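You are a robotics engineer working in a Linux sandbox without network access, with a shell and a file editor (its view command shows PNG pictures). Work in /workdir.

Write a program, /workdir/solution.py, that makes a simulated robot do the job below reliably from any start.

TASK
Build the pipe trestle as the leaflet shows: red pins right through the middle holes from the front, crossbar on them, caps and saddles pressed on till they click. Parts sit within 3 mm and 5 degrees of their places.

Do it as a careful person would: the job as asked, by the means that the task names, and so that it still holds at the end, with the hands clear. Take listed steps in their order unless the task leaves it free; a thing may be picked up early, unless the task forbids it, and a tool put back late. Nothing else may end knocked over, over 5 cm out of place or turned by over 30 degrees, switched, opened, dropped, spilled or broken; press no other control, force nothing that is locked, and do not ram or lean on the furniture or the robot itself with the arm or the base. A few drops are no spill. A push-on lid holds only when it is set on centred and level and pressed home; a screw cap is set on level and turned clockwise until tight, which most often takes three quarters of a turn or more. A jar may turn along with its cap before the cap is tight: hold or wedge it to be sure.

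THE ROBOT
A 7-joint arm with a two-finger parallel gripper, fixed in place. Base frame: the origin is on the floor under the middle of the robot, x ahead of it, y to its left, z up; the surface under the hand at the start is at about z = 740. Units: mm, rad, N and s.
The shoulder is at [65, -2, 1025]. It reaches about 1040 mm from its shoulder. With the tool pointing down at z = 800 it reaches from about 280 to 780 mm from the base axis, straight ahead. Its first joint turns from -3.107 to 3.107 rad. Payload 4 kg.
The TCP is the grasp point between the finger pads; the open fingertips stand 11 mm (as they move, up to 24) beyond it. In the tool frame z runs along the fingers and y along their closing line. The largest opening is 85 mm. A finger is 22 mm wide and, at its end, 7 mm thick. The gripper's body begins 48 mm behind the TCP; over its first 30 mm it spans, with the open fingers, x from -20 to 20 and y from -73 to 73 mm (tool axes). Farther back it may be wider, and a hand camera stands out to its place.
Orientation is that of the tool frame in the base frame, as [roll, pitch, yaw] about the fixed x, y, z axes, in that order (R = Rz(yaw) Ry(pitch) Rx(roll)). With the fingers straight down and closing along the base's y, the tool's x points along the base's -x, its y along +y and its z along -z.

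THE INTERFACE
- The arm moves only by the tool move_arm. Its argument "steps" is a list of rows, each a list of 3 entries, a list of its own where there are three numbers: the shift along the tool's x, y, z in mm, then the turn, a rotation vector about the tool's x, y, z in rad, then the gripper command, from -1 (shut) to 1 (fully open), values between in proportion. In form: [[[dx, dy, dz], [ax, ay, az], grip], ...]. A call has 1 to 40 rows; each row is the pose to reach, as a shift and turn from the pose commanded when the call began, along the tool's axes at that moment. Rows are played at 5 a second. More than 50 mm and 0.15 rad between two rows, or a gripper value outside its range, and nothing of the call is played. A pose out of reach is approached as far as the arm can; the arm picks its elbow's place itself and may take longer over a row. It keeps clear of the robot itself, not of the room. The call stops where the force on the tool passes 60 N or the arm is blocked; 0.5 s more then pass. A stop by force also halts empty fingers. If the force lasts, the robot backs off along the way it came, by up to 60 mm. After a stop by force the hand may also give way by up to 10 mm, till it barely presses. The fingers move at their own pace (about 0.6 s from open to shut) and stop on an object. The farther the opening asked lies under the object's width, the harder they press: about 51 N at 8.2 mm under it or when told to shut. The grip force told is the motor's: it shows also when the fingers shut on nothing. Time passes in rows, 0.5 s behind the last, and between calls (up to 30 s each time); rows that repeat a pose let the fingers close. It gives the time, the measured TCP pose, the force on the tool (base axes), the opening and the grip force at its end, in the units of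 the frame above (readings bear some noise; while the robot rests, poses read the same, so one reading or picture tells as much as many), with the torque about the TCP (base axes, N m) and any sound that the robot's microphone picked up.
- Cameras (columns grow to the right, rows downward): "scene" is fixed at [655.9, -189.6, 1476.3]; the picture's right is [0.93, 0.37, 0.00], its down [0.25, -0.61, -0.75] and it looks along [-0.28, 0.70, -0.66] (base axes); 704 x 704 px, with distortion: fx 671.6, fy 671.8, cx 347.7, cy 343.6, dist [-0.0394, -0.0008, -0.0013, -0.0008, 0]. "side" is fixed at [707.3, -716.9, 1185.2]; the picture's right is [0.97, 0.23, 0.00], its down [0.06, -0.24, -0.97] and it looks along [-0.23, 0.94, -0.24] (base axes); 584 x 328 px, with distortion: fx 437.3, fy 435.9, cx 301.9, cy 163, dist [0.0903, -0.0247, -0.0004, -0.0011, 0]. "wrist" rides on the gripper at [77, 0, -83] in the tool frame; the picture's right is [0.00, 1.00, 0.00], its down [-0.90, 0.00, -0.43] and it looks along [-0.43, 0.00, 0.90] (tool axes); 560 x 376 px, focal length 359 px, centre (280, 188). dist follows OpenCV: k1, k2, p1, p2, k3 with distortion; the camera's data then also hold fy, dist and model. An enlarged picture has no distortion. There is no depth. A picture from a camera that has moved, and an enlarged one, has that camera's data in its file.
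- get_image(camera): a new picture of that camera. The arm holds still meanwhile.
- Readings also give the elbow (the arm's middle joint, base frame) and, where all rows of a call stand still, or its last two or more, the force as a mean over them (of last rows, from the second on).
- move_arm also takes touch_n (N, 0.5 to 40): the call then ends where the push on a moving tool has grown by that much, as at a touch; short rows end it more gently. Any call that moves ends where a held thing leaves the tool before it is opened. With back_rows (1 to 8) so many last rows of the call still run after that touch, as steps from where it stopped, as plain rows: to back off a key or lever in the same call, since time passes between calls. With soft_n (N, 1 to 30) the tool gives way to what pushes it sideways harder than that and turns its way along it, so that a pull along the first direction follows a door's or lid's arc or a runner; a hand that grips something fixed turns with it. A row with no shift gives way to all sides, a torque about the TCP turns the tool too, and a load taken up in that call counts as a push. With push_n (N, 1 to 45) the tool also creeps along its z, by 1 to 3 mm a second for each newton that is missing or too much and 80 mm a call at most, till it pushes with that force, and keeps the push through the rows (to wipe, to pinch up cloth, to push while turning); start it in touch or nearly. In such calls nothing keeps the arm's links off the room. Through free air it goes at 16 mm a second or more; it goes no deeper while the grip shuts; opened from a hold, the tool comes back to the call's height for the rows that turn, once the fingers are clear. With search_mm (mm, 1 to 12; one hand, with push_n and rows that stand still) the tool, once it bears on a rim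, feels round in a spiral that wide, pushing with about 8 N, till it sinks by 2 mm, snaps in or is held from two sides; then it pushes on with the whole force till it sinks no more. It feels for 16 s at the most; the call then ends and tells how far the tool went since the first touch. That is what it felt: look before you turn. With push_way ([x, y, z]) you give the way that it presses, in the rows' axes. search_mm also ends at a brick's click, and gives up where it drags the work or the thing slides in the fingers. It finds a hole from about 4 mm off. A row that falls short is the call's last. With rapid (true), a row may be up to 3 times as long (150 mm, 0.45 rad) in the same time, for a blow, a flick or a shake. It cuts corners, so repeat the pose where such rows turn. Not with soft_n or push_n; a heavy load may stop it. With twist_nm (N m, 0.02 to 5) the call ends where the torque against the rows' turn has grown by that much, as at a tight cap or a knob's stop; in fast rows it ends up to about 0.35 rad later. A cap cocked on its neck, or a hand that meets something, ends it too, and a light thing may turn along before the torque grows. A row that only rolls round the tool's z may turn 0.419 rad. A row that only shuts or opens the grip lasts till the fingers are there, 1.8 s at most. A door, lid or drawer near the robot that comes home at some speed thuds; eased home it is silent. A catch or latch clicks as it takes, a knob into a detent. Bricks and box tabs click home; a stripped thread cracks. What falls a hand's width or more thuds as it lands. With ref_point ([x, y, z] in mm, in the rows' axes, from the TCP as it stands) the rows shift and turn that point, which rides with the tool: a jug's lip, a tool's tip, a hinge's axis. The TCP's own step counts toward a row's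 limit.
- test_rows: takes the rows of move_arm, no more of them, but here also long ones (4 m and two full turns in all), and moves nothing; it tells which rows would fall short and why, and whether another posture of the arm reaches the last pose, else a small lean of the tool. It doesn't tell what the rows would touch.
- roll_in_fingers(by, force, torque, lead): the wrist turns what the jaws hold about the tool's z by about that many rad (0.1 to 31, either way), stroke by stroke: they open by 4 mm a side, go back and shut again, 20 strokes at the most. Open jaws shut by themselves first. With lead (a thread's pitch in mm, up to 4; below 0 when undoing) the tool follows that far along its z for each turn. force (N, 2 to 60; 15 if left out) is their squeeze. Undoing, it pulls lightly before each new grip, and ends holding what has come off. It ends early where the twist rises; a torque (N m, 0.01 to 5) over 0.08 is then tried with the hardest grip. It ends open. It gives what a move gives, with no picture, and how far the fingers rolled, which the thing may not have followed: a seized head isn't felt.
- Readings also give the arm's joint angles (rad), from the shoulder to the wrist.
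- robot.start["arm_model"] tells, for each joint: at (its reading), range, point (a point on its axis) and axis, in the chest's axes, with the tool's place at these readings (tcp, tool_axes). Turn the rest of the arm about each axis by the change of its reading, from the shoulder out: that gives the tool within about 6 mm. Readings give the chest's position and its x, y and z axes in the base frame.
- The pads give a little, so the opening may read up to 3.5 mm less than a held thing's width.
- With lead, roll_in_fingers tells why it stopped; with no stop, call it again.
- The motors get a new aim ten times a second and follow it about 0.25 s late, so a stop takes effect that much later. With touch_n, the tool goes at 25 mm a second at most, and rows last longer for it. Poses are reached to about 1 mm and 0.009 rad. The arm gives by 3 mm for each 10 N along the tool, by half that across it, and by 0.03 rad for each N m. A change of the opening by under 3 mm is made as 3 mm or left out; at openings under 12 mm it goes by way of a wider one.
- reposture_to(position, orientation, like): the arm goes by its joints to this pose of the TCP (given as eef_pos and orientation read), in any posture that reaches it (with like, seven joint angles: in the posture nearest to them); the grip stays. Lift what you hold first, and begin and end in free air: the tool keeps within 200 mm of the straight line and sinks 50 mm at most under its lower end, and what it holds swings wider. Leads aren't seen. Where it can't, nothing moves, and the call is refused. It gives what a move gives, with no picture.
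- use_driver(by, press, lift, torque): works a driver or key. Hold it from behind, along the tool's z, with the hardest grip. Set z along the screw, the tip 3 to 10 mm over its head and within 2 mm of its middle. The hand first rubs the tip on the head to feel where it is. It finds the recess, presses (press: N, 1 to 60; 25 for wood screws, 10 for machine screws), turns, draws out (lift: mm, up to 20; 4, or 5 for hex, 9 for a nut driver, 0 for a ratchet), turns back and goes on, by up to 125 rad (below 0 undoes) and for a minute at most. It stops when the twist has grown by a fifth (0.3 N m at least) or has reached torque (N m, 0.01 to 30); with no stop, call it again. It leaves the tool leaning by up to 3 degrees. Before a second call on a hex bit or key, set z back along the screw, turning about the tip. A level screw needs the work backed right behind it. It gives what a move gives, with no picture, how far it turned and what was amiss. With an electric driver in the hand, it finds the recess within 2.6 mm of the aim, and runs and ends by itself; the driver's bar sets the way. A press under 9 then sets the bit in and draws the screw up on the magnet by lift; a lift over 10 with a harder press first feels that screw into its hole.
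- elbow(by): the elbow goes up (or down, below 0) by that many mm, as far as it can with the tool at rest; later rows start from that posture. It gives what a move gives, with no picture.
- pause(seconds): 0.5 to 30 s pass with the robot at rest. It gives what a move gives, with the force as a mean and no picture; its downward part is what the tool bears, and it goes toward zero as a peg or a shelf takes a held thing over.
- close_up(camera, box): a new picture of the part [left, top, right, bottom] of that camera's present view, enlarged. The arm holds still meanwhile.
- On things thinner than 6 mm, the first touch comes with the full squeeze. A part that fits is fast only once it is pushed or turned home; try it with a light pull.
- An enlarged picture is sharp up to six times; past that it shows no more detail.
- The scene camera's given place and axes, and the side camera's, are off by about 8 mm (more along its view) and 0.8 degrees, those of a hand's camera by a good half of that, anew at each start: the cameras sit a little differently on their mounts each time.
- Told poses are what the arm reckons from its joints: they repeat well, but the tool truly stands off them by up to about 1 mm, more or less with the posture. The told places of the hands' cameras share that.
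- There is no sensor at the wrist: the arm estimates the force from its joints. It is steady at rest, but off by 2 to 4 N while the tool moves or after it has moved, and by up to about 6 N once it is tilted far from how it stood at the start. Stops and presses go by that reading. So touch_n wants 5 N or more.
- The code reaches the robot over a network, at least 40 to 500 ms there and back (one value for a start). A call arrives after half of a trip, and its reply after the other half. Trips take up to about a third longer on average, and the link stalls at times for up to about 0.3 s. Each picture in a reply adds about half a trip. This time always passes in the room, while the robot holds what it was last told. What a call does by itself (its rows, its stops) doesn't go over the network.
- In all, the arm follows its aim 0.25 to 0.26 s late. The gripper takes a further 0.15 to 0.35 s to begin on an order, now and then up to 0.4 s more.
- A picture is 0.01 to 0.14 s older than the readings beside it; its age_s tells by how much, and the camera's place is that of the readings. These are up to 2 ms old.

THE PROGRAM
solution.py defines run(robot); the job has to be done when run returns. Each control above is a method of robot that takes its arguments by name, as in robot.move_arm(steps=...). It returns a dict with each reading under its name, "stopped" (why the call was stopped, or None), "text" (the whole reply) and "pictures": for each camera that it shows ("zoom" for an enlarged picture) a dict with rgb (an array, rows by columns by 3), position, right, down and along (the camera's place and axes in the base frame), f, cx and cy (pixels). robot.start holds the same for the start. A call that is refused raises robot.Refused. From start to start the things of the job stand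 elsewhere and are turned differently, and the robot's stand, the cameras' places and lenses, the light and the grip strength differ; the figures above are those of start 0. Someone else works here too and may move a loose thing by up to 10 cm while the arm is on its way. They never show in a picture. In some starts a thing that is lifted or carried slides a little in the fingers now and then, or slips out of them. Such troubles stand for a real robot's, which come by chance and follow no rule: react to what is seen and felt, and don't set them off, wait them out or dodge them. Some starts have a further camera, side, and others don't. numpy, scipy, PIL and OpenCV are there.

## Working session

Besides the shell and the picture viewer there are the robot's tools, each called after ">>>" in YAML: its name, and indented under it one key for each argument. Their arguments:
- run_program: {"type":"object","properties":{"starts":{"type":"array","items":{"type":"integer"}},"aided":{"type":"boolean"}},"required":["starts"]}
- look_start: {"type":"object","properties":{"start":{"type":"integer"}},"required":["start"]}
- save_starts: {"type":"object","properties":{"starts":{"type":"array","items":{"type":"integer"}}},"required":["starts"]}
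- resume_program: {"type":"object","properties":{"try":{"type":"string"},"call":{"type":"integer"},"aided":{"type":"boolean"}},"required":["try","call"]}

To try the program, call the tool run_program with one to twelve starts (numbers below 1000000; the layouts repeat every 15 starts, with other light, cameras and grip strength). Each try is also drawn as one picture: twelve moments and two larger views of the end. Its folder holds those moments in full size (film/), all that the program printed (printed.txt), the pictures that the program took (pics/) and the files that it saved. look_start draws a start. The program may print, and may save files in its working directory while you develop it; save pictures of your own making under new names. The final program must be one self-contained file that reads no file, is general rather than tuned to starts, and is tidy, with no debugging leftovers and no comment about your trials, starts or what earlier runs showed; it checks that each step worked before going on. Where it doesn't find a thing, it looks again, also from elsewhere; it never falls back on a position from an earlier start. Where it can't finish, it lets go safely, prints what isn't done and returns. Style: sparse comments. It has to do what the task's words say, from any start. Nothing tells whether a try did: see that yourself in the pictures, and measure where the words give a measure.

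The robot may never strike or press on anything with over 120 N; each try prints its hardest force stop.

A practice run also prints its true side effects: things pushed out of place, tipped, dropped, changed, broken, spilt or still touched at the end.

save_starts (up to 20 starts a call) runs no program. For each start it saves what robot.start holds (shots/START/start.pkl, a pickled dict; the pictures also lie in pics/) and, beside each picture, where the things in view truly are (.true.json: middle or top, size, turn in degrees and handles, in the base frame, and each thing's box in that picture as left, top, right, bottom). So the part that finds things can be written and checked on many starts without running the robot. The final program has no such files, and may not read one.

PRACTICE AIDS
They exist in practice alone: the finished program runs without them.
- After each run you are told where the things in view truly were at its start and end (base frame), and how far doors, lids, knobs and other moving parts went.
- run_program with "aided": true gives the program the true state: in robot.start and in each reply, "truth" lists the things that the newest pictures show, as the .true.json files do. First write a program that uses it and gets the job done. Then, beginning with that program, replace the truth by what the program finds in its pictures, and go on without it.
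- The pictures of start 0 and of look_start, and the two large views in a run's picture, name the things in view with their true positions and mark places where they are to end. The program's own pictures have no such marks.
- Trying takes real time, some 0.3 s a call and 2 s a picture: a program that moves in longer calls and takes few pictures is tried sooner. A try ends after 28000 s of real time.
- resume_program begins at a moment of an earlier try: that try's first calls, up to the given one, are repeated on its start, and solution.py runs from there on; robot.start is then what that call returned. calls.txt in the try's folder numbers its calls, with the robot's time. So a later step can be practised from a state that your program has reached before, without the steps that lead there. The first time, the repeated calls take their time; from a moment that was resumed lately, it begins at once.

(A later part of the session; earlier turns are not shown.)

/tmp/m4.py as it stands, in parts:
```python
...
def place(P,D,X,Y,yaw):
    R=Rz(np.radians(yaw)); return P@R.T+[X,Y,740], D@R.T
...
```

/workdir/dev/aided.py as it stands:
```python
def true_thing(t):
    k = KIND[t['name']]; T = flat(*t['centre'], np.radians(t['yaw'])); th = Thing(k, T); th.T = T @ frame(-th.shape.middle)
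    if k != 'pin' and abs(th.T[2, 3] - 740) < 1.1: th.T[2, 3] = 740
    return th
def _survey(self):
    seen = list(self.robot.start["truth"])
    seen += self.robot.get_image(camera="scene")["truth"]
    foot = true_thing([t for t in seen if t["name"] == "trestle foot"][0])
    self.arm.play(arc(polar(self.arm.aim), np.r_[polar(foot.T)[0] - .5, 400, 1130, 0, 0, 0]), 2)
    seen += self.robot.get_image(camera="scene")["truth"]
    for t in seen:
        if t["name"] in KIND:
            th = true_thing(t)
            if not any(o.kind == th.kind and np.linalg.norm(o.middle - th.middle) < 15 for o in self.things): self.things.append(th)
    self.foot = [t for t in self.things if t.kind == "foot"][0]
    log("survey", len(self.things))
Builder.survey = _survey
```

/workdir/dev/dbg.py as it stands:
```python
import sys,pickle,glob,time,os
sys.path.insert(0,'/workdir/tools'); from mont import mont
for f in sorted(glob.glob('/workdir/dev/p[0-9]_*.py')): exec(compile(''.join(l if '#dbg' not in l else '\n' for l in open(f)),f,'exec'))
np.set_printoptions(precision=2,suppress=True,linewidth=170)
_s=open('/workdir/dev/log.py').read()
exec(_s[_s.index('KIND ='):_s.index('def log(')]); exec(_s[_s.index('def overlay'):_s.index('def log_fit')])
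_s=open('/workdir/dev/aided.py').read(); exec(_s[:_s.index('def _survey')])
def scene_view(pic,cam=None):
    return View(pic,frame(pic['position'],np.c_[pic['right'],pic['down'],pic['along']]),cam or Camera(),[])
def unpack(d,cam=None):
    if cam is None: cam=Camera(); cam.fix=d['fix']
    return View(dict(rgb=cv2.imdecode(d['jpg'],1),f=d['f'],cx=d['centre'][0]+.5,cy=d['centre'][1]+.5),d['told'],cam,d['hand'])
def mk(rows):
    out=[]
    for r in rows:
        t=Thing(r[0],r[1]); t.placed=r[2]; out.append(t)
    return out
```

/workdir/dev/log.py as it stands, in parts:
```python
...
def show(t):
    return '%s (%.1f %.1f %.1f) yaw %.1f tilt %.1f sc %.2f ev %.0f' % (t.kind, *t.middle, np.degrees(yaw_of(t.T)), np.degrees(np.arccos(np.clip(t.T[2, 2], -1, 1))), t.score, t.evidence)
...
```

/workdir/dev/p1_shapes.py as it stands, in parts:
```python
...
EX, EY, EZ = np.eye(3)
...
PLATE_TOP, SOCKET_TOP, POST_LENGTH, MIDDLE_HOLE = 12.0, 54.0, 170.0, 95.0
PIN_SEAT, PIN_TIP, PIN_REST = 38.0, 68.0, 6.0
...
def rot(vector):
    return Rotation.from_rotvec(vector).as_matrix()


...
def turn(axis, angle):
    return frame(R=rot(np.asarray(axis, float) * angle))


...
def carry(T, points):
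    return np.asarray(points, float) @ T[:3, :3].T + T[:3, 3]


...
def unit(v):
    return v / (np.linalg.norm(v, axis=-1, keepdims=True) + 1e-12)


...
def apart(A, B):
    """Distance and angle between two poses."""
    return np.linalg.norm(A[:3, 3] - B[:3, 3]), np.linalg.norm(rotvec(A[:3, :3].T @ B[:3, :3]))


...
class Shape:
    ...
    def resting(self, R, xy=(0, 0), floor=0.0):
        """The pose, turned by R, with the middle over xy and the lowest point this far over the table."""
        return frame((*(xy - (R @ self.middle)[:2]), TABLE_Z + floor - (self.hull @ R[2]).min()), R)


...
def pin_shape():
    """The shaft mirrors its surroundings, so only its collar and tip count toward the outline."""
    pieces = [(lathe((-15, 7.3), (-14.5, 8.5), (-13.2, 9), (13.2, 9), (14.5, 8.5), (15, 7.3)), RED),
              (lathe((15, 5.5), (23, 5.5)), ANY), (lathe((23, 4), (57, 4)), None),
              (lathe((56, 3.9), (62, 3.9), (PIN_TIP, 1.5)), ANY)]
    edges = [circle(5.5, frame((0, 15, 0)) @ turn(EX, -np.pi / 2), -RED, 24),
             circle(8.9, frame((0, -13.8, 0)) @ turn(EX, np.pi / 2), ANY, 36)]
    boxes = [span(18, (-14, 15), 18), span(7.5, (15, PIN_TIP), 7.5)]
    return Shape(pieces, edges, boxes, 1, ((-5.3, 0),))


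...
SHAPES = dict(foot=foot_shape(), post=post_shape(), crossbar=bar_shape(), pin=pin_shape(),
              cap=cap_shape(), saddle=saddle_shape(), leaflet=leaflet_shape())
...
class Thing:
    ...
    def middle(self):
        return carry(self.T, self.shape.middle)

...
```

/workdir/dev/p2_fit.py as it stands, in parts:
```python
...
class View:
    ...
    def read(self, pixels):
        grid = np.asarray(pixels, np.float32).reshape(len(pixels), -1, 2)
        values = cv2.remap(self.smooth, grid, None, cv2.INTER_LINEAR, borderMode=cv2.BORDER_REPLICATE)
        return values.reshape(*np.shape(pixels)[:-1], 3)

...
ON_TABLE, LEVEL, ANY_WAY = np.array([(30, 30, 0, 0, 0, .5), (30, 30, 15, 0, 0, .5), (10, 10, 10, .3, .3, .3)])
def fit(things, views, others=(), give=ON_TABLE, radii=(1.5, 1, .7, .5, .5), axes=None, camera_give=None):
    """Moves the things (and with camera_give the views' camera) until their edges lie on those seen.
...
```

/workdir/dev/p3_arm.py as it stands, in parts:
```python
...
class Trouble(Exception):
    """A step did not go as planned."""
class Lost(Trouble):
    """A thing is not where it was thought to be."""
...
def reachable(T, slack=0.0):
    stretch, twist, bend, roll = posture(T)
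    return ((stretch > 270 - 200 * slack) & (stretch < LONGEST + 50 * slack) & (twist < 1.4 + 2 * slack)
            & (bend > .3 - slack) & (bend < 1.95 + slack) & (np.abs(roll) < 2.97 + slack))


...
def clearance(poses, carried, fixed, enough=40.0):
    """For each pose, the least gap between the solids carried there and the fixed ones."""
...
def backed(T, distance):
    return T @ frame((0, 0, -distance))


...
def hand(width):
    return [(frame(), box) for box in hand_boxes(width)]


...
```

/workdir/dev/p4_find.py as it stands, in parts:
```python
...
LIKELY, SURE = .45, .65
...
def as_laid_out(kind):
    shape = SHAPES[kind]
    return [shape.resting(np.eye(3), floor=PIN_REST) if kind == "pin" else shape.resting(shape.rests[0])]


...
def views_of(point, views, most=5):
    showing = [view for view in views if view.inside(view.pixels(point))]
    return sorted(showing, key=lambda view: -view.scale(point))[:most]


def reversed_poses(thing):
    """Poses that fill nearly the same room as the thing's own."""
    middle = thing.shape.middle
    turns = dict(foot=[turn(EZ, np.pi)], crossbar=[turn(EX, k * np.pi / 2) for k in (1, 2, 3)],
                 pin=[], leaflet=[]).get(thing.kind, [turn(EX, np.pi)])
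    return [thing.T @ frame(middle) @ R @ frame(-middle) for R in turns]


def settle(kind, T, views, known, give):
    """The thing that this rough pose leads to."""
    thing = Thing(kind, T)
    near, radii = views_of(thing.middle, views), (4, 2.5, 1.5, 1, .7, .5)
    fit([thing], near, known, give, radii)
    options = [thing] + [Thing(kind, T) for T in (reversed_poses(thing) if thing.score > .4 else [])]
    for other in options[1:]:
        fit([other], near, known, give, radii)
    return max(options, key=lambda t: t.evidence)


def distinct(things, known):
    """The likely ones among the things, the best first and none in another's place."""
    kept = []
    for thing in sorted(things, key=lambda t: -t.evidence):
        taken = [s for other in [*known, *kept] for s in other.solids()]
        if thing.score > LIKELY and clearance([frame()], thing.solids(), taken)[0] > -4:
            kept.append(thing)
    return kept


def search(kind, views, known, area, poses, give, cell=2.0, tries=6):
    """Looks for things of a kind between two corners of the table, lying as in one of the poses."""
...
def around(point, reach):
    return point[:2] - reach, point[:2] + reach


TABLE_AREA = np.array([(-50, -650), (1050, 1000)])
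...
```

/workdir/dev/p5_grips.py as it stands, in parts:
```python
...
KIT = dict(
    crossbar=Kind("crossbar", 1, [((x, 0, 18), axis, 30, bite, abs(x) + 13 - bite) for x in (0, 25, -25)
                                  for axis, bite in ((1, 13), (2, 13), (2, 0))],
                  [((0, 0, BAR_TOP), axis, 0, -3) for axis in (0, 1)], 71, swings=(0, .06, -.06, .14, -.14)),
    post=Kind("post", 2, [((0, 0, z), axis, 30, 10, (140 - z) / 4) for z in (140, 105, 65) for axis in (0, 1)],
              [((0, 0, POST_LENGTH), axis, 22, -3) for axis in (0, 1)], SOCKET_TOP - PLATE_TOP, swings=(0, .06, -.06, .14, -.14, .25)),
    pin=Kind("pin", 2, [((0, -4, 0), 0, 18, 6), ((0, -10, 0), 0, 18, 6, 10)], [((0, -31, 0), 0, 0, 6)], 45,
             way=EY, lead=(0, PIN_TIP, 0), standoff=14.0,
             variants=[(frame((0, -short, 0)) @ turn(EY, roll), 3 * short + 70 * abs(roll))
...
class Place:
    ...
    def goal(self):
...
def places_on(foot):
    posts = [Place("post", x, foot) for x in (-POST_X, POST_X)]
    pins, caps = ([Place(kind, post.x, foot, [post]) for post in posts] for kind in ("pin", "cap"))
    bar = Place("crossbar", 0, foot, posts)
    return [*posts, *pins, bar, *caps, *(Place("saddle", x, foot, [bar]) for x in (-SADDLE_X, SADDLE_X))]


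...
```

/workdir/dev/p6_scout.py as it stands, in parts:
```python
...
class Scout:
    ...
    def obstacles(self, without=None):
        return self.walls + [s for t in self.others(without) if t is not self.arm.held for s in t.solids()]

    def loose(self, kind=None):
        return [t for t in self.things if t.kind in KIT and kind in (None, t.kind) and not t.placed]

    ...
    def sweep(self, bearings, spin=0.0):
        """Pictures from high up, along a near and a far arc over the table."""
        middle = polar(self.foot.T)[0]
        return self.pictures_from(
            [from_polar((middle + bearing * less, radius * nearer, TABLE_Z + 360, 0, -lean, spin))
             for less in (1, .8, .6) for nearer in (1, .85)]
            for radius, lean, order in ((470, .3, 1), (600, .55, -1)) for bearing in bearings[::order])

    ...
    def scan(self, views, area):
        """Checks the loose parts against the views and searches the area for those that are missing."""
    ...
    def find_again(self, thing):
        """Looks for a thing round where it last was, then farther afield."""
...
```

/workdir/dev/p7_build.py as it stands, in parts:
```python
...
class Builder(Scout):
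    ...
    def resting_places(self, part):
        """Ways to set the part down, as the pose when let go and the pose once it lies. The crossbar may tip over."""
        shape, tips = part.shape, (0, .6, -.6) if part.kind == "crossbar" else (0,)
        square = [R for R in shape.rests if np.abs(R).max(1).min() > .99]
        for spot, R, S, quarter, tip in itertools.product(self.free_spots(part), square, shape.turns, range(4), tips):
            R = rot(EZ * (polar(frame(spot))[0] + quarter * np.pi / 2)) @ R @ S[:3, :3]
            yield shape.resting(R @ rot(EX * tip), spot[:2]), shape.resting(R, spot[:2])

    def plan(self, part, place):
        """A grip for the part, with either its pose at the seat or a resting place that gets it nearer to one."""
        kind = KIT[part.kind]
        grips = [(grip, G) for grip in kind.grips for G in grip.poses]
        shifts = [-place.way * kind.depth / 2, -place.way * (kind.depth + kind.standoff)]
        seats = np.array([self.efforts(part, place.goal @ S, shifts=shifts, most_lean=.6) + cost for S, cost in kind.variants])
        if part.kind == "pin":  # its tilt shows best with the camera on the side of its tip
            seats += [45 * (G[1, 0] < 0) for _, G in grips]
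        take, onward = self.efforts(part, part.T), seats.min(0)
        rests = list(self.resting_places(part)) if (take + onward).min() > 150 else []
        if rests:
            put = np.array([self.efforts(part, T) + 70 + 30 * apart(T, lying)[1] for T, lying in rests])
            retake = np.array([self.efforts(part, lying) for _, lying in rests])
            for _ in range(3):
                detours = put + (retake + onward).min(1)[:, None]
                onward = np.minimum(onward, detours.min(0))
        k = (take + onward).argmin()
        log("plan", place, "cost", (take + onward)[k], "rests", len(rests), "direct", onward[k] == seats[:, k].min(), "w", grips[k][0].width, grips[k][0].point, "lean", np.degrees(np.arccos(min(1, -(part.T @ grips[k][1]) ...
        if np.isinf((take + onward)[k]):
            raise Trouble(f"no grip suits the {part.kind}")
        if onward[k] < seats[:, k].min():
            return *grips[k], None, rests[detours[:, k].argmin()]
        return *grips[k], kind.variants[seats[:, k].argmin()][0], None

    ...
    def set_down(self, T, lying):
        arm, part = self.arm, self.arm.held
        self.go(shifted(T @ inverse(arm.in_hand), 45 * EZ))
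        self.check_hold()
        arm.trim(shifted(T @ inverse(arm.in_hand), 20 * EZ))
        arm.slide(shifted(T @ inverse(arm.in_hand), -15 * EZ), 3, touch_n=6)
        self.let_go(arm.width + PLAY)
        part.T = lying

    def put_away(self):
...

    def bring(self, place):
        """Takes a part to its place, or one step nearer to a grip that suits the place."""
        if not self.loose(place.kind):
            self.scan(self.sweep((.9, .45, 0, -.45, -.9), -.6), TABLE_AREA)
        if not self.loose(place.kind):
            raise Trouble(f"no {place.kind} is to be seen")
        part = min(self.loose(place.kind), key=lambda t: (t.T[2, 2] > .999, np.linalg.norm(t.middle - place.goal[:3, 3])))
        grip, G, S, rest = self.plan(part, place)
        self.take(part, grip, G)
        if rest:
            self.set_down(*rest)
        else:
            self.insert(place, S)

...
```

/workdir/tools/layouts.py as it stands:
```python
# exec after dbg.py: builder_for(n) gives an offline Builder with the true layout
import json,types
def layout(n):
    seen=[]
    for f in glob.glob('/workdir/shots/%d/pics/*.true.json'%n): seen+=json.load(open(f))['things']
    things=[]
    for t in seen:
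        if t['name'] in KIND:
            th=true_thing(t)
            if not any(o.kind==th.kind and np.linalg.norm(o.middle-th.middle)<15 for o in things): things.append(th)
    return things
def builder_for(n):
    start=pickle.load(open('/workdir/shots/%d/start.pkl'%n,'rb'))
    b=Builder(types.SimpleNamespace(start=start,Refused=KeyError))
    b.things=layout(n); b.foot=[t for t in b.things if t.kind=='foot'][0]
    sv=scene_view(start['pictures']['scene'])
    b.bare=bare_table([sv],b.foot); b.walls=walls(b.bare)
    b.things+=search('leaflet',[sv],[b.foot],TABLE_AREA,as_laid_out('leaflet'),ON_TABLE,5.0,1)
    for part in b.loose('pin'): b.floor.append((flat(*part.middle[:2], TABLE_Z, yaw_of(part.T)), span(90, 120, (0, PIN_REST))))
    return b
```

View /tmp/m.png

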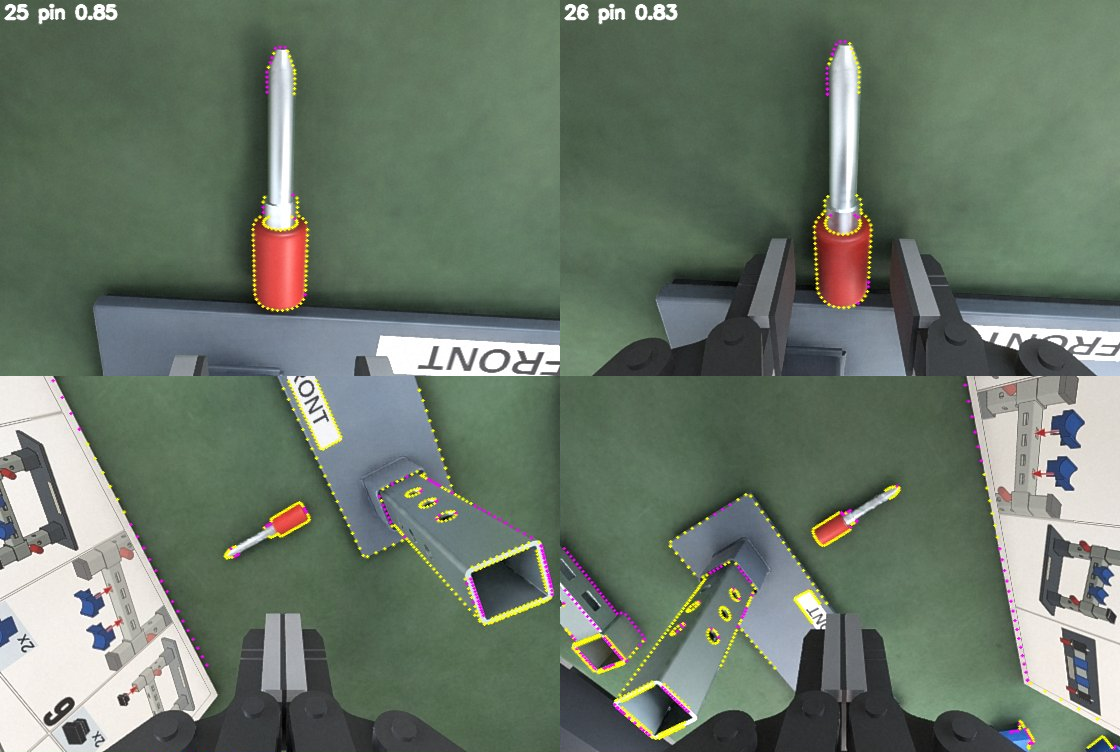

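```bash
cd /workdir && cat >> tools/layouts.py <<'P'
def builder_from(f):
    import re
    n=int(re.search(r'start(\d+)',f)[1])%15
    start=pickle.load(open('/workdir/shots/%d/start.pkl'%n,'rb'))
    b=Builder(types.SimpleNamespace(start=start,Refused=KeyError)); d=pickle.load(open(f,'rb'))
    b.things=mk(d['things']); b.foot=b.things[0]; b.walls,b.floor,b.bare=d['walls'],d['floor'],d['bare']; b.camera.fix=d['fix']
    P=places_on(b.foot)
    for pl in P:
        for t in b.things:
            if t.placed and t.kind==pl.kind and all(x.part for x in pl.bases) and np.linalg.norm(t.T[:3,3]-pl.goal[:3,3])<15: pl.part=t
    return b,P,[unpack(v,b.camera) for v in d['views']]
P
cat > /tmp/t8.py <<'P'
exec(open('/workdir/dev/dbg.py').read()); exec(open('/workdir/tools/layouts.py').read())
b,P,views=builder_from('/workdir/runs/014_start14/scan3.pkl')
part=b.loose('pin')[0]; print(show(part), part.T)
for g in KIT['pin'].grips:
    poses=part.T@g.poses; lean=np.degrees(np.arccos(-poses[:,2,2]))
    for T,l,G in zip(poses,lean,g.poses):
        if l<50: print('%.0f side %.0f'%(l,G[1,0]),T[:3,3],reachable(np.array([T,backed(T,70)])),clearance([T],hand(18)[:2]+hand(34),b.floor,10),clearance([T,backed(T,70)],hand(34),b.obstacles(part),30))
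P
python3 /tmp/t8.py
```

```text
pin (604.8 70.4 749.2) yaw -93.1 tilt 6.8 sc 0.00 ev 0 [[ -0.05   1.    -0.   577.83]
 [ -0.99  -0.05   0.12  71.84]
 [  0.12   0.01   0.99 748.9 ]
 [  0.     0.     0.     1.  ]]
45 side 1 [592.32  73.25 767.54] [False False] [0.94] [ -6.11 -21.58]
37 side 1 [588.74  73.55 768.47] [False False] [1.03] [10.72  4.21]
30 side 1 [585.33  73.8  768.96] [ True False] [1.1] [27.59 30.  ]
23 side 1 [582.09  73.98 769.01] [ True  True] [1.13] [27.2 30. ]
16 side 1 [579.04  74.1  768.61] [ True  True] [1.13] [26.55 30.  ]
10 side 1 [576.24  74.16 767.78] [ True  True] [1.14] [25.53 30.  ]
7 side 1 [573.75  74.15 766.53] [ True  True] [0.9] [11.44 11.07]
11 side 1 [571.24  74.43 767.73] [ True  True] [0.91] [ -6.97 -12.53]
17 side 1 [568.43  74.67 768.49] [ True  True] [0.91] [-24.39 -23.32]
24 side 1 [565.38  74.88 768.82] [False  True] [0.92] [-47.44 -26.75]
31 side 1 [562.14  75.04 768.7 ] [False False] [0.88] [-57.67 -42.68]
39 side 1 [558.74  75.16 768.13] [False False] [0.81] [-55.4  -28.32]
46 side 1 [555.16  75.24 767.12] [False False] [0.71] [-42.81 -12.92]
46 side -1 [555.16  75.24 767.12] [False False] [0.71] [-38.98 -12.92]
39 side -1 [558.74  75.16 768.13] [False False] [0.81] [-55.4  -28.32]
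31 side -1 [562.14  75.04 768.7 ] [False False] [0.88] [-57.67 -42.68]
24 side -1 [565.38  74.88 768.82] [False  True] [0.92] [-47.44 -26.75]
17 side -1 [568.43  74.67 768.49] [ True  True] [0.91] [-30.23  -7.06]
11 side -1 [571.24  74.43 767.73] [ True  True] [0.91] [-40.53 -13.12]
7 side -1 [573.75  74.15 766.53] [ True  True] [0.9] [-31.3   -9.23]
10 side -1 [576.24  74.16 767.78] [ True  True] [1.14] [-21.27   2.68]
16 side -1 [579.04  74.1  768.61] [ True  True] [1.13] [-5.84 16.87]
23 side -1 [582.09  73.98 769.01] [ True  True] [1.13] [11.23 30.  ]
30 side -1 [585.33  73.8  768.96] [ True False] [1.1] [28.37 30.  ]
37 side -1 [588.74  73.55 768.47] [False False] [1.03] [30. 30.]
45 side -1 [592.32  73.25 767.54] [False False] [0.94] [-0.68 -2.88]
45 side 1 [586.33  73.57 767.48] [False False] [0.88] [ -1.06 -16.54]
37 side 1 [582.75  73.88 768.4 ] [ True False] [0.96] [15.76  9.26]
30 side 1 [579.34  74.12 768.89] [ True False] [1.04] [22.38 30.  ]
23 side 1 [576.1   74.3  768.94] [ True  True] [1.06] [21.21 30.  ]
16 side 1 [573.05  74.42 768.55] [ True  True] [1.07] [20.56 30.  ]
10 side 1 [570.25  74.48 767.72] [ True  True] [1.07] [19.54 27.75]
7 side 1 [567.76  74.47 766.46] [ True  True] [0.83] [5.44 5.07]
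11 side 1 [565.25  74.75 767.66] [ True  True] [0.84] [-12.97 -15.11]
17 side 1 [562.44  74.99 768.43] [ True  True] [0.85] [-29.51 -17.32]
24 side 1 [559.39  75.2  768.75] [False  True] [0.85] [-52.98 -32.75]
31 side 1 [556.15  75.36 768.63] [False False] [0.82] [-57.67 -36.68]
39 side 1 [552.75  75.48 768.06] [False False] [0.74] [-49.4  -22.32]
46 side 1 [549.17  75.56 767.06] [False False] [0.64] [-47.05 -10.45]
46 side -1 [549.17  75.56 767.06] [False False] [0.64] [-43.24 -10.45]
39 side -1 [552.75  75.48 768.06] [False False] [0.74] [-49.4  -22.32]
31 side -1 [556.15  75.36 768.63] [False False] [0.82] [-57.67 -36.68]
24 side -1 [559.39  75.2  768.75] [False  True] [0.85] [-52.98 -32.75]
17 side -1 [562.44  74.99 768.43] [ True  True] [0.85] [-28.63  -8.63]
11 side -1 [565.25  74.75 767.66] [ True  True] [0.84] [-39.38  -7.13]
7 side -1 [567.76  74.47 766.46] [ True  True] [0.83] [-29.38  -9.23]
10 side -1 [570.25  74.48 767.72] [ True  True] [1.07] [-27.26   1.9 ]
16 side -1 [573.05  74.42 768.55] [ True  True] [1.07] [-11.83  15.32]
23 side -1 [576.1   74.3  768.94] [ True  True] [1.06] [ 5.23 30.  ]
30 side -1 [579.34  74.12 768.89] [ True False] [1.04] [22.38 30.  ]
37 side -1 [582.75  73.88 768.4 ] [ True False] [0.96] [24.07 30.  ]
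45 side -1 [586.33  73.57 767.48] [False False] [0.88] [4.36 1.35]
```

```bash
cd /workdir && cat > tools/ed.py <<'P'
def sub(f,a,b):
    f='/workdir/dev/'+f; s=open(f).read(); assert s.count(a)==1,(f,a,s.count(a)); open(f,'w').write(s.replace(a,b))
def between(f,a,b,new):
    f='/workdir/dev/'+f; s=open(f).read(); i=s.index(a); j=s.index(b,i) if b else len(s); open(f,'w').write(s[:i]+new+s[j:])
P1,P2,P3,P4,P5,P6,P7='p1_shapes.py','p2_fit.py','p3_arm.py','p4_find.py','p5_grips.py','p6_scout.py','p7_build.py'
P
python3 - <<'P'
exec(open('/workdir/tools/ed.py').read())
sub(P1,"boxes, 1, ((-5.3, 0),))","boxes, 1, ((0, 0), (-5.3, 0)))")
sub(P4,'''    return [shape.resting(np.eye(3), floor=PIN_REST) if kind == "pin" else shape.resting(shape.rests[0])]''','''    return [shape.resting(shape.rests[0], floor=PIN_REST if kind == "pin" else 0)]''')
sub(P7,"if np.abs(R).max(1).min() > .99]","if np.abs(R).max(1).min() > .999]")
between(P4,"def settle(","def distinct(",'''def at_rest(thing):
    """The nearest pose in which the thing would lie firmly on the table or on the foot's plate."""
    shape, R = thing.shape, thing.T[:3, :3]
    up = max((R @ S[:3, :3] @ rest[2] for rest in shape.rests for S in shape.turns), key=lambda up: up[2])
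    R = rot(unit(np.cross(up, EZ)) * np.arccos(min(up[2], 1))) @ R
    poses = [shape.resting(R, thing.middle[:2], floor) for floor in (0, PLATE_TOP)]
    return min(poses, key=lambda T: apart(T, thing.T)[0])


def settle(kind, T, views, known, give):
    """The thing that this rough pose leads to. It is taken to lean only if that fits clearly better."""
    def fitted(T, give):
        thing = Thing(kind, T)
        fit([thing], near, known, give, (4, 2.5, 1.5, 1, .7, .5))
        return thing

    near = views_of(carry(T, SHAPES[kind].middle), views)
    options = [fitted(T, give)]
    if options[0].score > .4:
        options += [fitted(T, give) for T in reversed_poses(options[0])]
    if give is ANY_WAY and options[0].score > .4:
        for thing in options[:]:
            if kind == "pin":
                thing.T = thing.T @ turn(EY, np.arctan2(thing.T[2, 0], thing.T[2, 2]))
            thing.evidence *= .75
            options.append(fitted(at_rest(thing), ON_TABLE))
    return max(options, key=lambda t: t.evidence)


''')
sub(P5,"[((0, -4, 0), 0, 18, 6), ((0, -10, 0), 0, 18, 6, 10)]","[((0, y, 0), 0, 18, bite, cost + 60 - 10 * bite) for y, cost in ((-4, 0), (-10, 10)) for bite in (6, 4)],\n            ")
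sub(P5,"\n            , [((0, -31, 0)","\n             [((0, -31, 0)")
sub(P7,'''            raise Trouble(f"no grip suits the {part.kind}")''','''            raise Lost(part, "lies where no grip suits it")''')
between(P7,"    def bring(self","        grip, G, S, rest = self.plan",'''    def choose(self, place):
        """The loose part to take next: one that has fallen, else the nearest."""
        if not self.loose(place.kind):
            self.scan(self.sweep((.9, .45, 0, -.45, -.9), -.6), TABLE_AREA)
        if not self.loose(place.kind):
            raise Trouble(f"no {place.kind} is to be seen")
        return min(self.loose(place.kind), key=lambda t: (t.T[2, 2] > .999, np.linalg.norm(t.middle - place.goal[:3, 3])))

    def bring(self, place):
        """Takes a part to its place, or one step nearer to a grip that suits the place."""
        part = self.choose(place)
        if part.score < SURE:
            self.find_again(part)
            part = self.choose(place)
''')
sub(P7,"        part.T = lying\n","        part.T, part.score = lying, 1.0\n")
P
grep -n 'pin=Kind' -A3 dev/p5_grips.py; python3 - <<'P'
exec(open('/workdir/dev/dbg.py').read()); exec(open('/workdir/tools/layouts.py').read())
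for f in ('014_start14/scan2','014_start14/scan3','012_start14/scan2'):
    b,P,views=builder_from('/workdir/runs/%s.pkl'%f)
    part=min(b.loose('pin'),key=lambda t:t.middle[2]); b.things.remove(part); b.scan(views,around(part.middle,150))
    part=b.things[-1]; print(show(part)); r=b.plan(part,P[3]); print(r[0].point,r[2] is not None)
P
grep -n "hold.*crossbar" runs/014_start1[57]/log.txt | cut -c1-200
```

```text
45:    pin=Kind("pin", 2, [((0, y, 0), 0, 18, bite, cost + 60 - 10 * bite) for y, cost in ((-4, 0), (-10, 10)) for bite in (6, 4)],
46-             [((0, -31, 0), 0, 0, 6)], 45,
47-             way=EY, lead=(0, PIN_TIP, 0), standoff=14.0,
48-             variants=[(frame((0, -short, 0)) @ turn(EY, roll), 3 * short + 70 * abs(roll))
pin (583.3 70.8 749.0) yaw -92.7 tilt 0.0 sc 0.78 ev 77
[ 0. -4.  0.] True
pin (604.8 70.4 749.0) yaw -93.2 tilt 0.0 sc 0.83 ev 98
[ 0. -4.  0.] True
pin (521.1 -210.1 748.9) yaw 111.7 tilt 2.0 sc 0.81 ev 62
[ 0. -4.  0.] True
runs/014_start15/log.txt:234:[170] hold sunk crossbar shift [-0.03 -0.34  1.92] turn [0. 0. 0.] sc 0.54 ev 9
runs/014_start15/log.txt:235:[170] hold swung crossbar shift [ 1.08 -0.09 -0.32] turn [ 0.    0.49 -0.  ] sc 0.70 ev 23
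runs/014_start15/log.txt:236:[170] hold swung crossbar shift [ 1.13 -0.09 -0.2 ] turn [ 0.    0.64 -0.  ] sc 0.69 ev 23
runs/014_start15/log.txt:237:[170] hold swung crossbar shift [-0.29 -0.33  1.34] turn [ 0.   -0.73  0.  ] sc 0.57 ev 11
runs/014_start15/log.txt:238:[170] hold swung crossbar shift [ 2.44 -0.04  2.53] turn [ 0.    4.62 -0.  ] sc 0.65 ev 20
runs/014_start15/log.txt:239:[170] hold swung crossbar shift [-0.28 -0.33  1.23] turn [-0.  -0.8  0. ] sc 0.57 ev 11
runs/014_start15/log.txt:240:[170] hold chosen crossbar shift [ 2.44 -0.04  2.53] turn [ 0.    4.62 -0.  ] sc 0.57 ev 11
runs/014_start17/log.txt:281:[204] hold sunk crossbar shift [ 0.04  0.02 -0.75] turn [0. 0. 0.] sc 0.74 ev 24
runs/014_start17/log.txt:282:[204] hold swung crossbar shift [-0.2  -0.08 -1.76] turn [ 0.  -1.7  0. ] sc 0.82 ev 32
runs/014_start17/log.txt:283:[204] hold swung crossbar shift [-0.14 -0.07 -1.66] turn [-0.   -1.54 -0.  ] sc 0.79 ev 29
runs/014_start17/log.txt:284:[204] hold swung crossbar shift [-0.32 -0.06 -1.93] turn [ 0.   -2.06  0.  ] sc 0.78 ev 29
runs/014_start17/log.txt:285:[204] hold swung crossbar shift [ 1.22 -0.08  0.88] turn [-0.    2.52 -0.  ] sc 0.64 ev 17
runs/014_start17/log.txt:286:[204] hold swung crossbar shift [-0.39 -0.05 -2.14] turn [-0.   -2.36 -0.  ] sc 0.79 ev 28
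runs/014_start17/log.txt:287:[204] hold chosen crossbar shift [-0.32 -0.06 -1.93] turn [ 0.   -2.06  0.  ] sc 0.79 ev 28
```

```bash
cd /workdir && wc -l dev/*.py && cat dev/p7_build.py
```

```text
   17 dev/aided.py
   35 dev/base0.py
   17 dev/dbg.py
   76 dev/log.py
   54 dev/meas.py
  247 dev/p1_shapes.py
  213 dev/p2_fit.py
  225 dev/p3_arm.py
  207 dev/p4_find.py
  110 dev/p5_grips.py
  212 dev/p6_scout.py
  318 dev/p7_build.py
   27 dev/pintest.py
   30 dev/sliptest.py
    7 dev/surveyonly.py
 1795 total


# ---------------------------------------------------------------- building

class Builder(Scout):
    as_gripped = None

    # Planning

    def effort(self, part, poses, width, shifts=(), most_lean=1.08):
        """The cost of having the hand at each pose; infinite where it cannot be, also when shifted or drawn back."""
        lean = np.arccos(np.clip(-poses[:, 2, 2], -1, 1))
        stops = [poses @ frame((0, 0, -back)) for back in (0, HOVER / 2, HOVER)]
        stops = np.stack(stops + [frame(shift) @ poses for shift in shifts], 1)
        fine = np.flatnonzero(lean < most_lean)
        fine = fine[reachable(stops[fine]).all(1)]
        fine = fine[clearance(poses[fine], hand(width)[:2] + hand(width + PLAY), self.floor, 3) > 2]
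        gap = clearance(stops[fine].reshape(-1, 4, 4), hand(width + PLAY), self.obstacles(part), 20)
        gap = gap.reshape(-1, stops.shape[1]).min(1)
        _, twist, _, roll = posture(poses[fine])
        cost = np.full(len(poses), np.inf)
        cost[fine] = np.where(gap > 1.5, 50 * lean[fine] * (1 + lean[fine]) + 8 * twist + roll ** 2 + 60 / np.maximum(gap, 1), np.inf)
        return cost

    def efforts(self, part, T, **options):
        """The cost of each of the kind's grips on the part standing at T."""
        costs = []
        for grip in KIT[part.kind].grips:
            lever = np.hypot(*(T[:2, :3] @ (grip.point - part.shape.middle)))
            costs.append(self.effort(part, T @ grip.poses, grip.width, **options) + grip.cost + (lever / 8) ** 2)
        return np.concatenate(costs)

    def free_spots(self, part):
        """Up to three bare spots of the table, well apart, with room for the part and the hand."""
        reach = part.shape.radius + 15
        radius = np.hypot(*(GRID - SHOULDER)[:, :2].T)
        spots = [p for p in GRID[self.bare & (radius > 380) & (radius < 680) & ~(GRID[:, :2] % 30).any(1)]
                 if self.bare[np.linalg.norm(GRID - p, axis=1) < reach].mean() > .98]
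        room = clearance([frame(p) for p in spots], [(frame(), span(1, 1, (0, 200)))], self.obstacles(part), reach + 50)
        ranked = sorted((np.linalg.norm(p - part.middle) / 6 + abs(np.hypot(*(p - SHOULDER)[:2]) - 540) / 4 - r, i)
                        for i, (p, r) in enumerate(zip(spots, room)) if r > reach)
        chosen = []
        for _, i in ranked:
            if len(chosen) < 3 and all(np.linalg.norm(spots[i] - p) > 100 for p in chosen):
                chosen.append(spots[i])
        return chosen

    def resting_places(self, part):
        """Ways to set the part down, as the pose when let go and the pose once it lies. The crossbar may tip over."""
        shape, tips = part.shape, (0, .6, -.6) if part.kind == "crossbar" else (0,)
        square = [R for R in shape.rests if np.abs(R).max(1).min() > .999]
        for spot, R, S, quarter, tip in itertools.product(self.free_spots(part), square, shape.turns, range(4), tips):
            R = rot(EZ * (polar(frame(spot))[0] + quarter * np.pi / 2)) @ R @ S[:3, :3]
            yield shape.resting(R @ rot(EX * tip), spot[:2]), shape.resting(R, spot[:2])

    def plan(self, part, place):
        """A grip for the part, with either its pose at the seat or a resting place that gets it nearer to one."""
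        kind = KIT[part.kind]
        grips = [(grip, G) for grip in kind.grips for G in grip.poses]
        shifts = [-place.way * kind.depth / 2, -place.way * (kind.depth + kind.standoff)]
        seats = np.array([self.efforts(part, place.goal @ S, shifts=shifts, most_lean=.6) + cost for S, cost in kind.variants])
        if part.kind == "pin":  # its tilt shows best with the camera on the side of its tip
            seats += [45 * (G[1, 0] < 0) for _, G in grips]
        take, onward = self.efforts(part, part.T), seats.min(0)
        rests = list(self.resting_places(part)) if (take + onward).min() > 150 else []
        if rests:
            put = np.array([self.efforts(part, T) + 70 + 30 * apart(T, lying)[1] for T, lying in rests])
            retake = np.array([self.efforts(part, lying) for _, lying in rests])
            for _ in range(3):
                detours = put + (retake + onward).min(1)[:, None]
                onward = np.minimum(onward, detours.min(0))
        k = (take + onward).argmin()
        log("plan", place, "cost", (take + onward)[k], "rests", len(rests), "direct", onward[k] == seats[:, k].min(), "w", grips[k][0].width, grips[k][0].point, "lean", np.degrees(np.arccos(min(1, -(part.T @ grips[k][1])[2, 2]))), "side", grips[k][1][1, 0])  #dbg
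        if np.isinf((take + onward)[k]):
            raise Lost(part, "lies where no grip suits it")
        if onward[k] < seats[:, k].min():
            return *grips[k], None, rests[detours[:, k].argmin()]
        return *grips[k], kind.variants[seats[:, k].argmin()][0], None

    # Handling

    def confirm(self, part, shifts):
        """Measures a loose part from where the hand is and tells how far off it was."""
        view, before = self.snap(top_spots(part), 15), part.T
        part.T = shifted(before, align([part], view, self.things, shifts))
        return apart(before, part.T)[0] if self.refit(part, [view]) > LIKELY else np.inf

    def take(self, part, grip, G):
        arm = self.arm
        arm.opening = grip.width + PLAY
        self.go(backed(part.T @ G, HOVER))
        if self.confirm(part, level_shifts(6)) > 9:
            raise Lost(part, "is not where it was")
        T = part.T @ G
        arm.slide(backed(T, HOVER - 20), rest=0)
        if arm.slide(T, rest=0, touch_n=10):
            arm.trim(T)
            if self.confirm(part, np.outer(np.arange(-110, 110), unit(np.cross(T[:3, 1], EZ)))) < 3:
                arm.set_opening(0)
        if arm.opening or abs(arm.width - grip.width) > 4:
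            self.let_go(grip.width + PLAY)
            raise Lost(part, "could not be gripped")
        slack = inverse(arm.T) @ T
        arm.held, arm.held_width = part, arm.width
        arm.in_hand = self.as_gripped = frame(slack[:3, 3] * (1, 0, 1), rot(rotvec(slack[:3, :3]) * EY)) @ inverse(G)
        lifted = shifted(T, 30 * EZ)
        arm.slide(lifted if reachable(lifted) and self.gap(lifted) >= self.gap(backed(T, 30)) else backed(T, 30))

    def let_go(self, opening):
        self.arm.held = None
        self.arm.set_opening(opening)
        self.arm.slide(leaned(backed(self.arm.T, 45)), rest=2)

    def check_hold(self):
        """Sees how the part sits in the fingers: it may have sunk, or swung with its heavy end down."""
        arm, part = self.arm, self.arm.held
        part.T = before = arm.T @ self.as_gripped
        across, pads = arm.T[:3, 1], carry(arm.T, (0, 0, 12))
        level = unit(np.cross(across, EZ))
        axes = np.c_[level, across, np.cross(level, across)]
        droop = across * np.copysign(1, np.cross(part.middle - pads, across)[2])
        view = self.snap(carry(part.T, part.shape.corners[:8] if part.kind == "pin" else part.shape.corners), 12)
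        part.T = shifted(before, align([part], view, self.things, np.outer(np.arange(0, 28), -axes[:, 2])))
        score = self.refit(part, [view], np.array([.15, 1, 5, 0, 0, 0]), axes=axes)
        best, evidence = part.T if score > .3 else before, max(part.evidence, 0) * 1.15
        log_hold(self, before, "sunk")  #dbg
        for swing in KIT[part.kind].swings:
            part.T = frame(pads, rot(droop * swing)) @ shifted(before, -pads)
            part.T = shifted(part.T, align([part], view, self.things, level_shifts(8)[:, [0, 2, 1]] @ axes.T / 2))
            fit([part], [view], self.others(part), np.array([1.5, 1, 4, 0, .2, 0]), (2, 1.5, 1, .7, .5, .5), axes)
            log_hold(self, before, "swung")  #dbg
            if part.evidence > evidence and apart(before, part.T)[1] > .03:
                best, evidence = part.T, part.evidence
        part.T, arm.in_hand = best, inverse(arm.T) @ best
        log_hold(self, before, "chosen")  #dbg

    def set_down(self, T, lying):
        arm, part = self.arm, self.arm.held
        self.go(shifted(T @ inverse(arm.in_hand), 45 * EZ))
        self.check_hold()
        arm.trim(shifted(T @ inverse(arm.in_hand), 20 * EZ))
        arm.slide(shifted(T @ inverse(arm.in_hand), -15 * EZ), 3, touch_n=6)
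        self.let_go(arm.width + PLAY)
        part.T, part.score = lying, 1.0

    def put_away(self):
        """Sets the held part down on a free spot."""
        part, G = self.arm.held, inverse(self.arm.in_hand)
        rests = [rest for rest in self.resting_places(part) if np.allclose(*rest)]
        costs = self.effort(part, np.array([shifted(T @ G, 3 * EZ) for T, _ in rests]).reshape(-1, 4, 4), self.arm.width)
        if not np.isfinite(costs).any():
            raise Trouble(f"there is no room to set the {part.kind} down")
        self.set_down(*rests[costs.argmin()])

    def sight(self, place, host, R):
        """Measures the thing that takes the part, with the hand turned as it will be there."""
        for again in (False, True):
            view, before = self.look(host, place.mouth(host), R, 10 if host.kind == "post" else 25), host.T
            host.T = shifted(before, align(self.built(), view, self.things, level_shifts(6)))
            score = self.refit(host, [view], np.array([3, 3, 0, 0, 0, .02 if host.kind == "post" else .002]))
            if score > LIKELY and (again or apart(before, host.T)[0] < 3.5):
                return
            host.T = before
            if not again:
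                self.find_again(self.foot)
        raise Trouble(f"the {host.kind} is not where it was")

    def enters(self, place, T):
        """Goes in by stages and tells whether the trestle stayed; it slides too easily for a miss to be felt."""
        kind, way, stands = KIT[place.kind], place.way, []
        for depth in (-5, *kind.stages):
            if stands and not self.arm.slide(shifted(T, way * (depth - kind.depth)), 3, touch_n=9):
                return False
            stands.append(align(self.built(), self.snap(), self.things, np.outer(np.arange(-4, 14, .5), way)) @ way)
            log("stage", depth, stands[-1]); log_stage(self)  #dbg
            if stands[-1] > stands[0] + 4:
                return False
        return True

    def insert(self, place, S):
        arm, part, kind = self.arm, self.arm.held, KIT[place.kind]
        for nudge in kind.nudges:
            for host in place.hosts:
                self.sight(place, host, (place.goal @ S @ inverse(arm.in_hand))[:3, :3])
            goal, way = place.goal @ nudge @ S, place.way
            self.go(shifted(goal @ inverse(arm.in_hand), -way * (kind.depth + kind.standoff)))
            self.check_hold()
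            T, clicks = goal @ inverse(arm.in_hand), arm.clicks
            mouth, left = shifted(T, -way * (kind.depth + 5)), kind.depth
            if not reachable([T, mouth], .1).all():
                raise Trouble(f"the {part.kind} has swung too far in the fingers")
            arm.trim(mouth, carry(arm.in_hand, kind.lead))
            for force in (8, 12) if not kind.stages or self.enters(place, T) else ():
                arm.slide(shifted(T, way * 4), 3, touch_n=force)
                left = (goal - part.T)[:3, 3] @ way
                log("left", place, left, (goal - part.T)[:3, 3], "F", arm.force)  #dbg
                if not 6 < left < kind.depth - 8:
                    break
            if left < 6:
                if kind.clicks and arm.clicks == clicks:
                    arm.press(way, 28)
                place.part, place.clicked, part.placed = part, arm.clicks > clicks, True
                self.let_go(arm.width + 12)
                part.T = shifted(place.goal, -way * max(0, place.misfit(part)[0]))
                return
            arm.slide(shifted(T, -way * (kind.depth + kind.standoff)), 6)
        raise Trouble(f"the {part.kind} does not go in")

    def push_home(self, place):
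        """Pushes the part on with the fingertips."""
        arm, part, kind, way = self.arm, place.part, KIT[place.kind], place.way
        travel = max(0, place.misfit(part)[0])
        options = [(cost, push.width, T) for push in kind.pushes for T, cost in
                   zip(part.T @ push.poses, self.effort(part, part.T @ push.poses, push.width, [way * (travel + 3)], .5))]
        cost, width, T = min(options, key=lambda option: option[0])
        if np.isinf(cost):
            raise Trouble(f"the fingertips cannot get at the {part.kind}")
        arm.opening, clicks = width, arm.clicks
        self.go(backed(T, 35))
        arm.trim(T)
        arm.slide(shifted(T, way * (travel + 18 if kind.clicks else travel + 9)), 3, touch_n=8 if place.kind == "pin" else 12)
        if kind.clicks and arm.clicks == clicks:
            arm.press(way, 45)
        if kind.clicks and arm.clicks == clicks:
            arm.slide(shifted(arm.aim, way * 5), 1.5, rest=0)
        log("pushed", place, "clicks", arm.clicks - clicks, "F", arm.force)  #dbg
        place.clicked |= arm.clicks > clicks
        arm.slide(T, rest=2)
        arm.slide(backed(T, 35))
        part.T = place.goal

    def secure(self, place):
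        """Checks that the part sits in its place, and pushes it home where it does not."""
        part, kind = place.part, KIT[place.kind]
        for pushes in range(4):
            view = self.look(part, top_spots(part), self.arm.aim[:3, :3])
            part.T = shifted(part.T, align([part], view, self.things, np.outer(np.arange(-6, 12), -place.way)))
            self.refit(part, [view], np.array([2, 2, 2, .01, .01, .03]))
            short, aside, askew = place.misfit(part)
            log("!! misfit", place, "short", short, "aside", aside, "askew", np.degrees(askew), "score", float(part.score), "clicked", place.clicked)  #dbg
            if part.score < .35 or aside > 4 or askew > .15:
                break
            if short < (3.5 if place.clicked else 2) and (place.clicked or not kind.clicks or pushes > 1):
                part.T = place.goal
                return
            if pushes < 3:
                self.push_home(place)
        place.part, part.placed = None, False
        raise Lost(part, "does not sit right")

    def choose(self, place):
        """The loose part to take next: one that has fallen, else the nearest."""
        if not self.loose(place.kind):
            self.scan(self.sweep((.9, .45, 0, -.45, -.9), -.6), TABLE_AREA)
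        if not self.loose(place.kind):
            raise Trouble(f"no {place.kind} is to be seen")
        return min(self.loose(place.kind), key=lambda t: (t.T[2, 2] > .999, np.linalg.norm(t.middle - place.goal[:3, 3])))

    def bring(self, place):
        """Takes a part to its place, or one step nearer to a grip that suits the place."""
        part = self.choose(place)
        if part.score < SURE:
            self.find_again(part)
            part = self.choose(place)
        grip, G, S, rest = self.plan(part, place)
        self.take(part, grip, G)
        if rest:
            self.set_down(*rest)
        else:
            self.insert(place, S)

    def fill(self, place):
        trouble = None
        for _ in range(12):
            try:
                if isinstance(trouble, Lost):
                    self.find_again(trouble.thing)
                trouble = None
                if self.arm.held:
                    self.put_away()
                if not place.part:
                    self.bring(place)
                if place.part:
                    return self.secure(place)
            except Trouble as new:
                print(f"{place}: {new}")
                log("!! trouble", place, new)  #dbg
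                trouble = new
        raise Trouble(f"the {place} could not be fitted")

    def withdraw(self):
        """Lets go of anything held and lifts the hand clear."""
        arm = self.arm
        with contextlib.suppress(Trouble):
            if arm.held:
                self.put_away()
        with contextlib.suppress(Trouble):
            if arm.held:
                arm.slide(shifted(arm.aim, EZ * (TABLE_Z - arm.aim[2, 3])), 5, touch_n=8)
                self.let_go(arm.width + PLAY)
        with contextlib.suppress(Trouble):
            pose = polar(arm.aim)
            self.go(from_polar((pose[0], 420, TABLE_Z + 340, 0, 0, np.clip(pose[5], -2.5, 2.5))))


def run(robot):
    builder, left = Builder(robot), ["the whole trestle"]
    try:
        builder.survey()
        left = places_on(builder.foot)
        while left:
            builder.fill(left[0])
            left.pop(0)
    except Trouble as trouble:
        print(f"Stopped: {trouble}. Not done:", ", ".join(map(str, left)))
    else:
        print("The trestle is built.")
    builder.withdraw()
```

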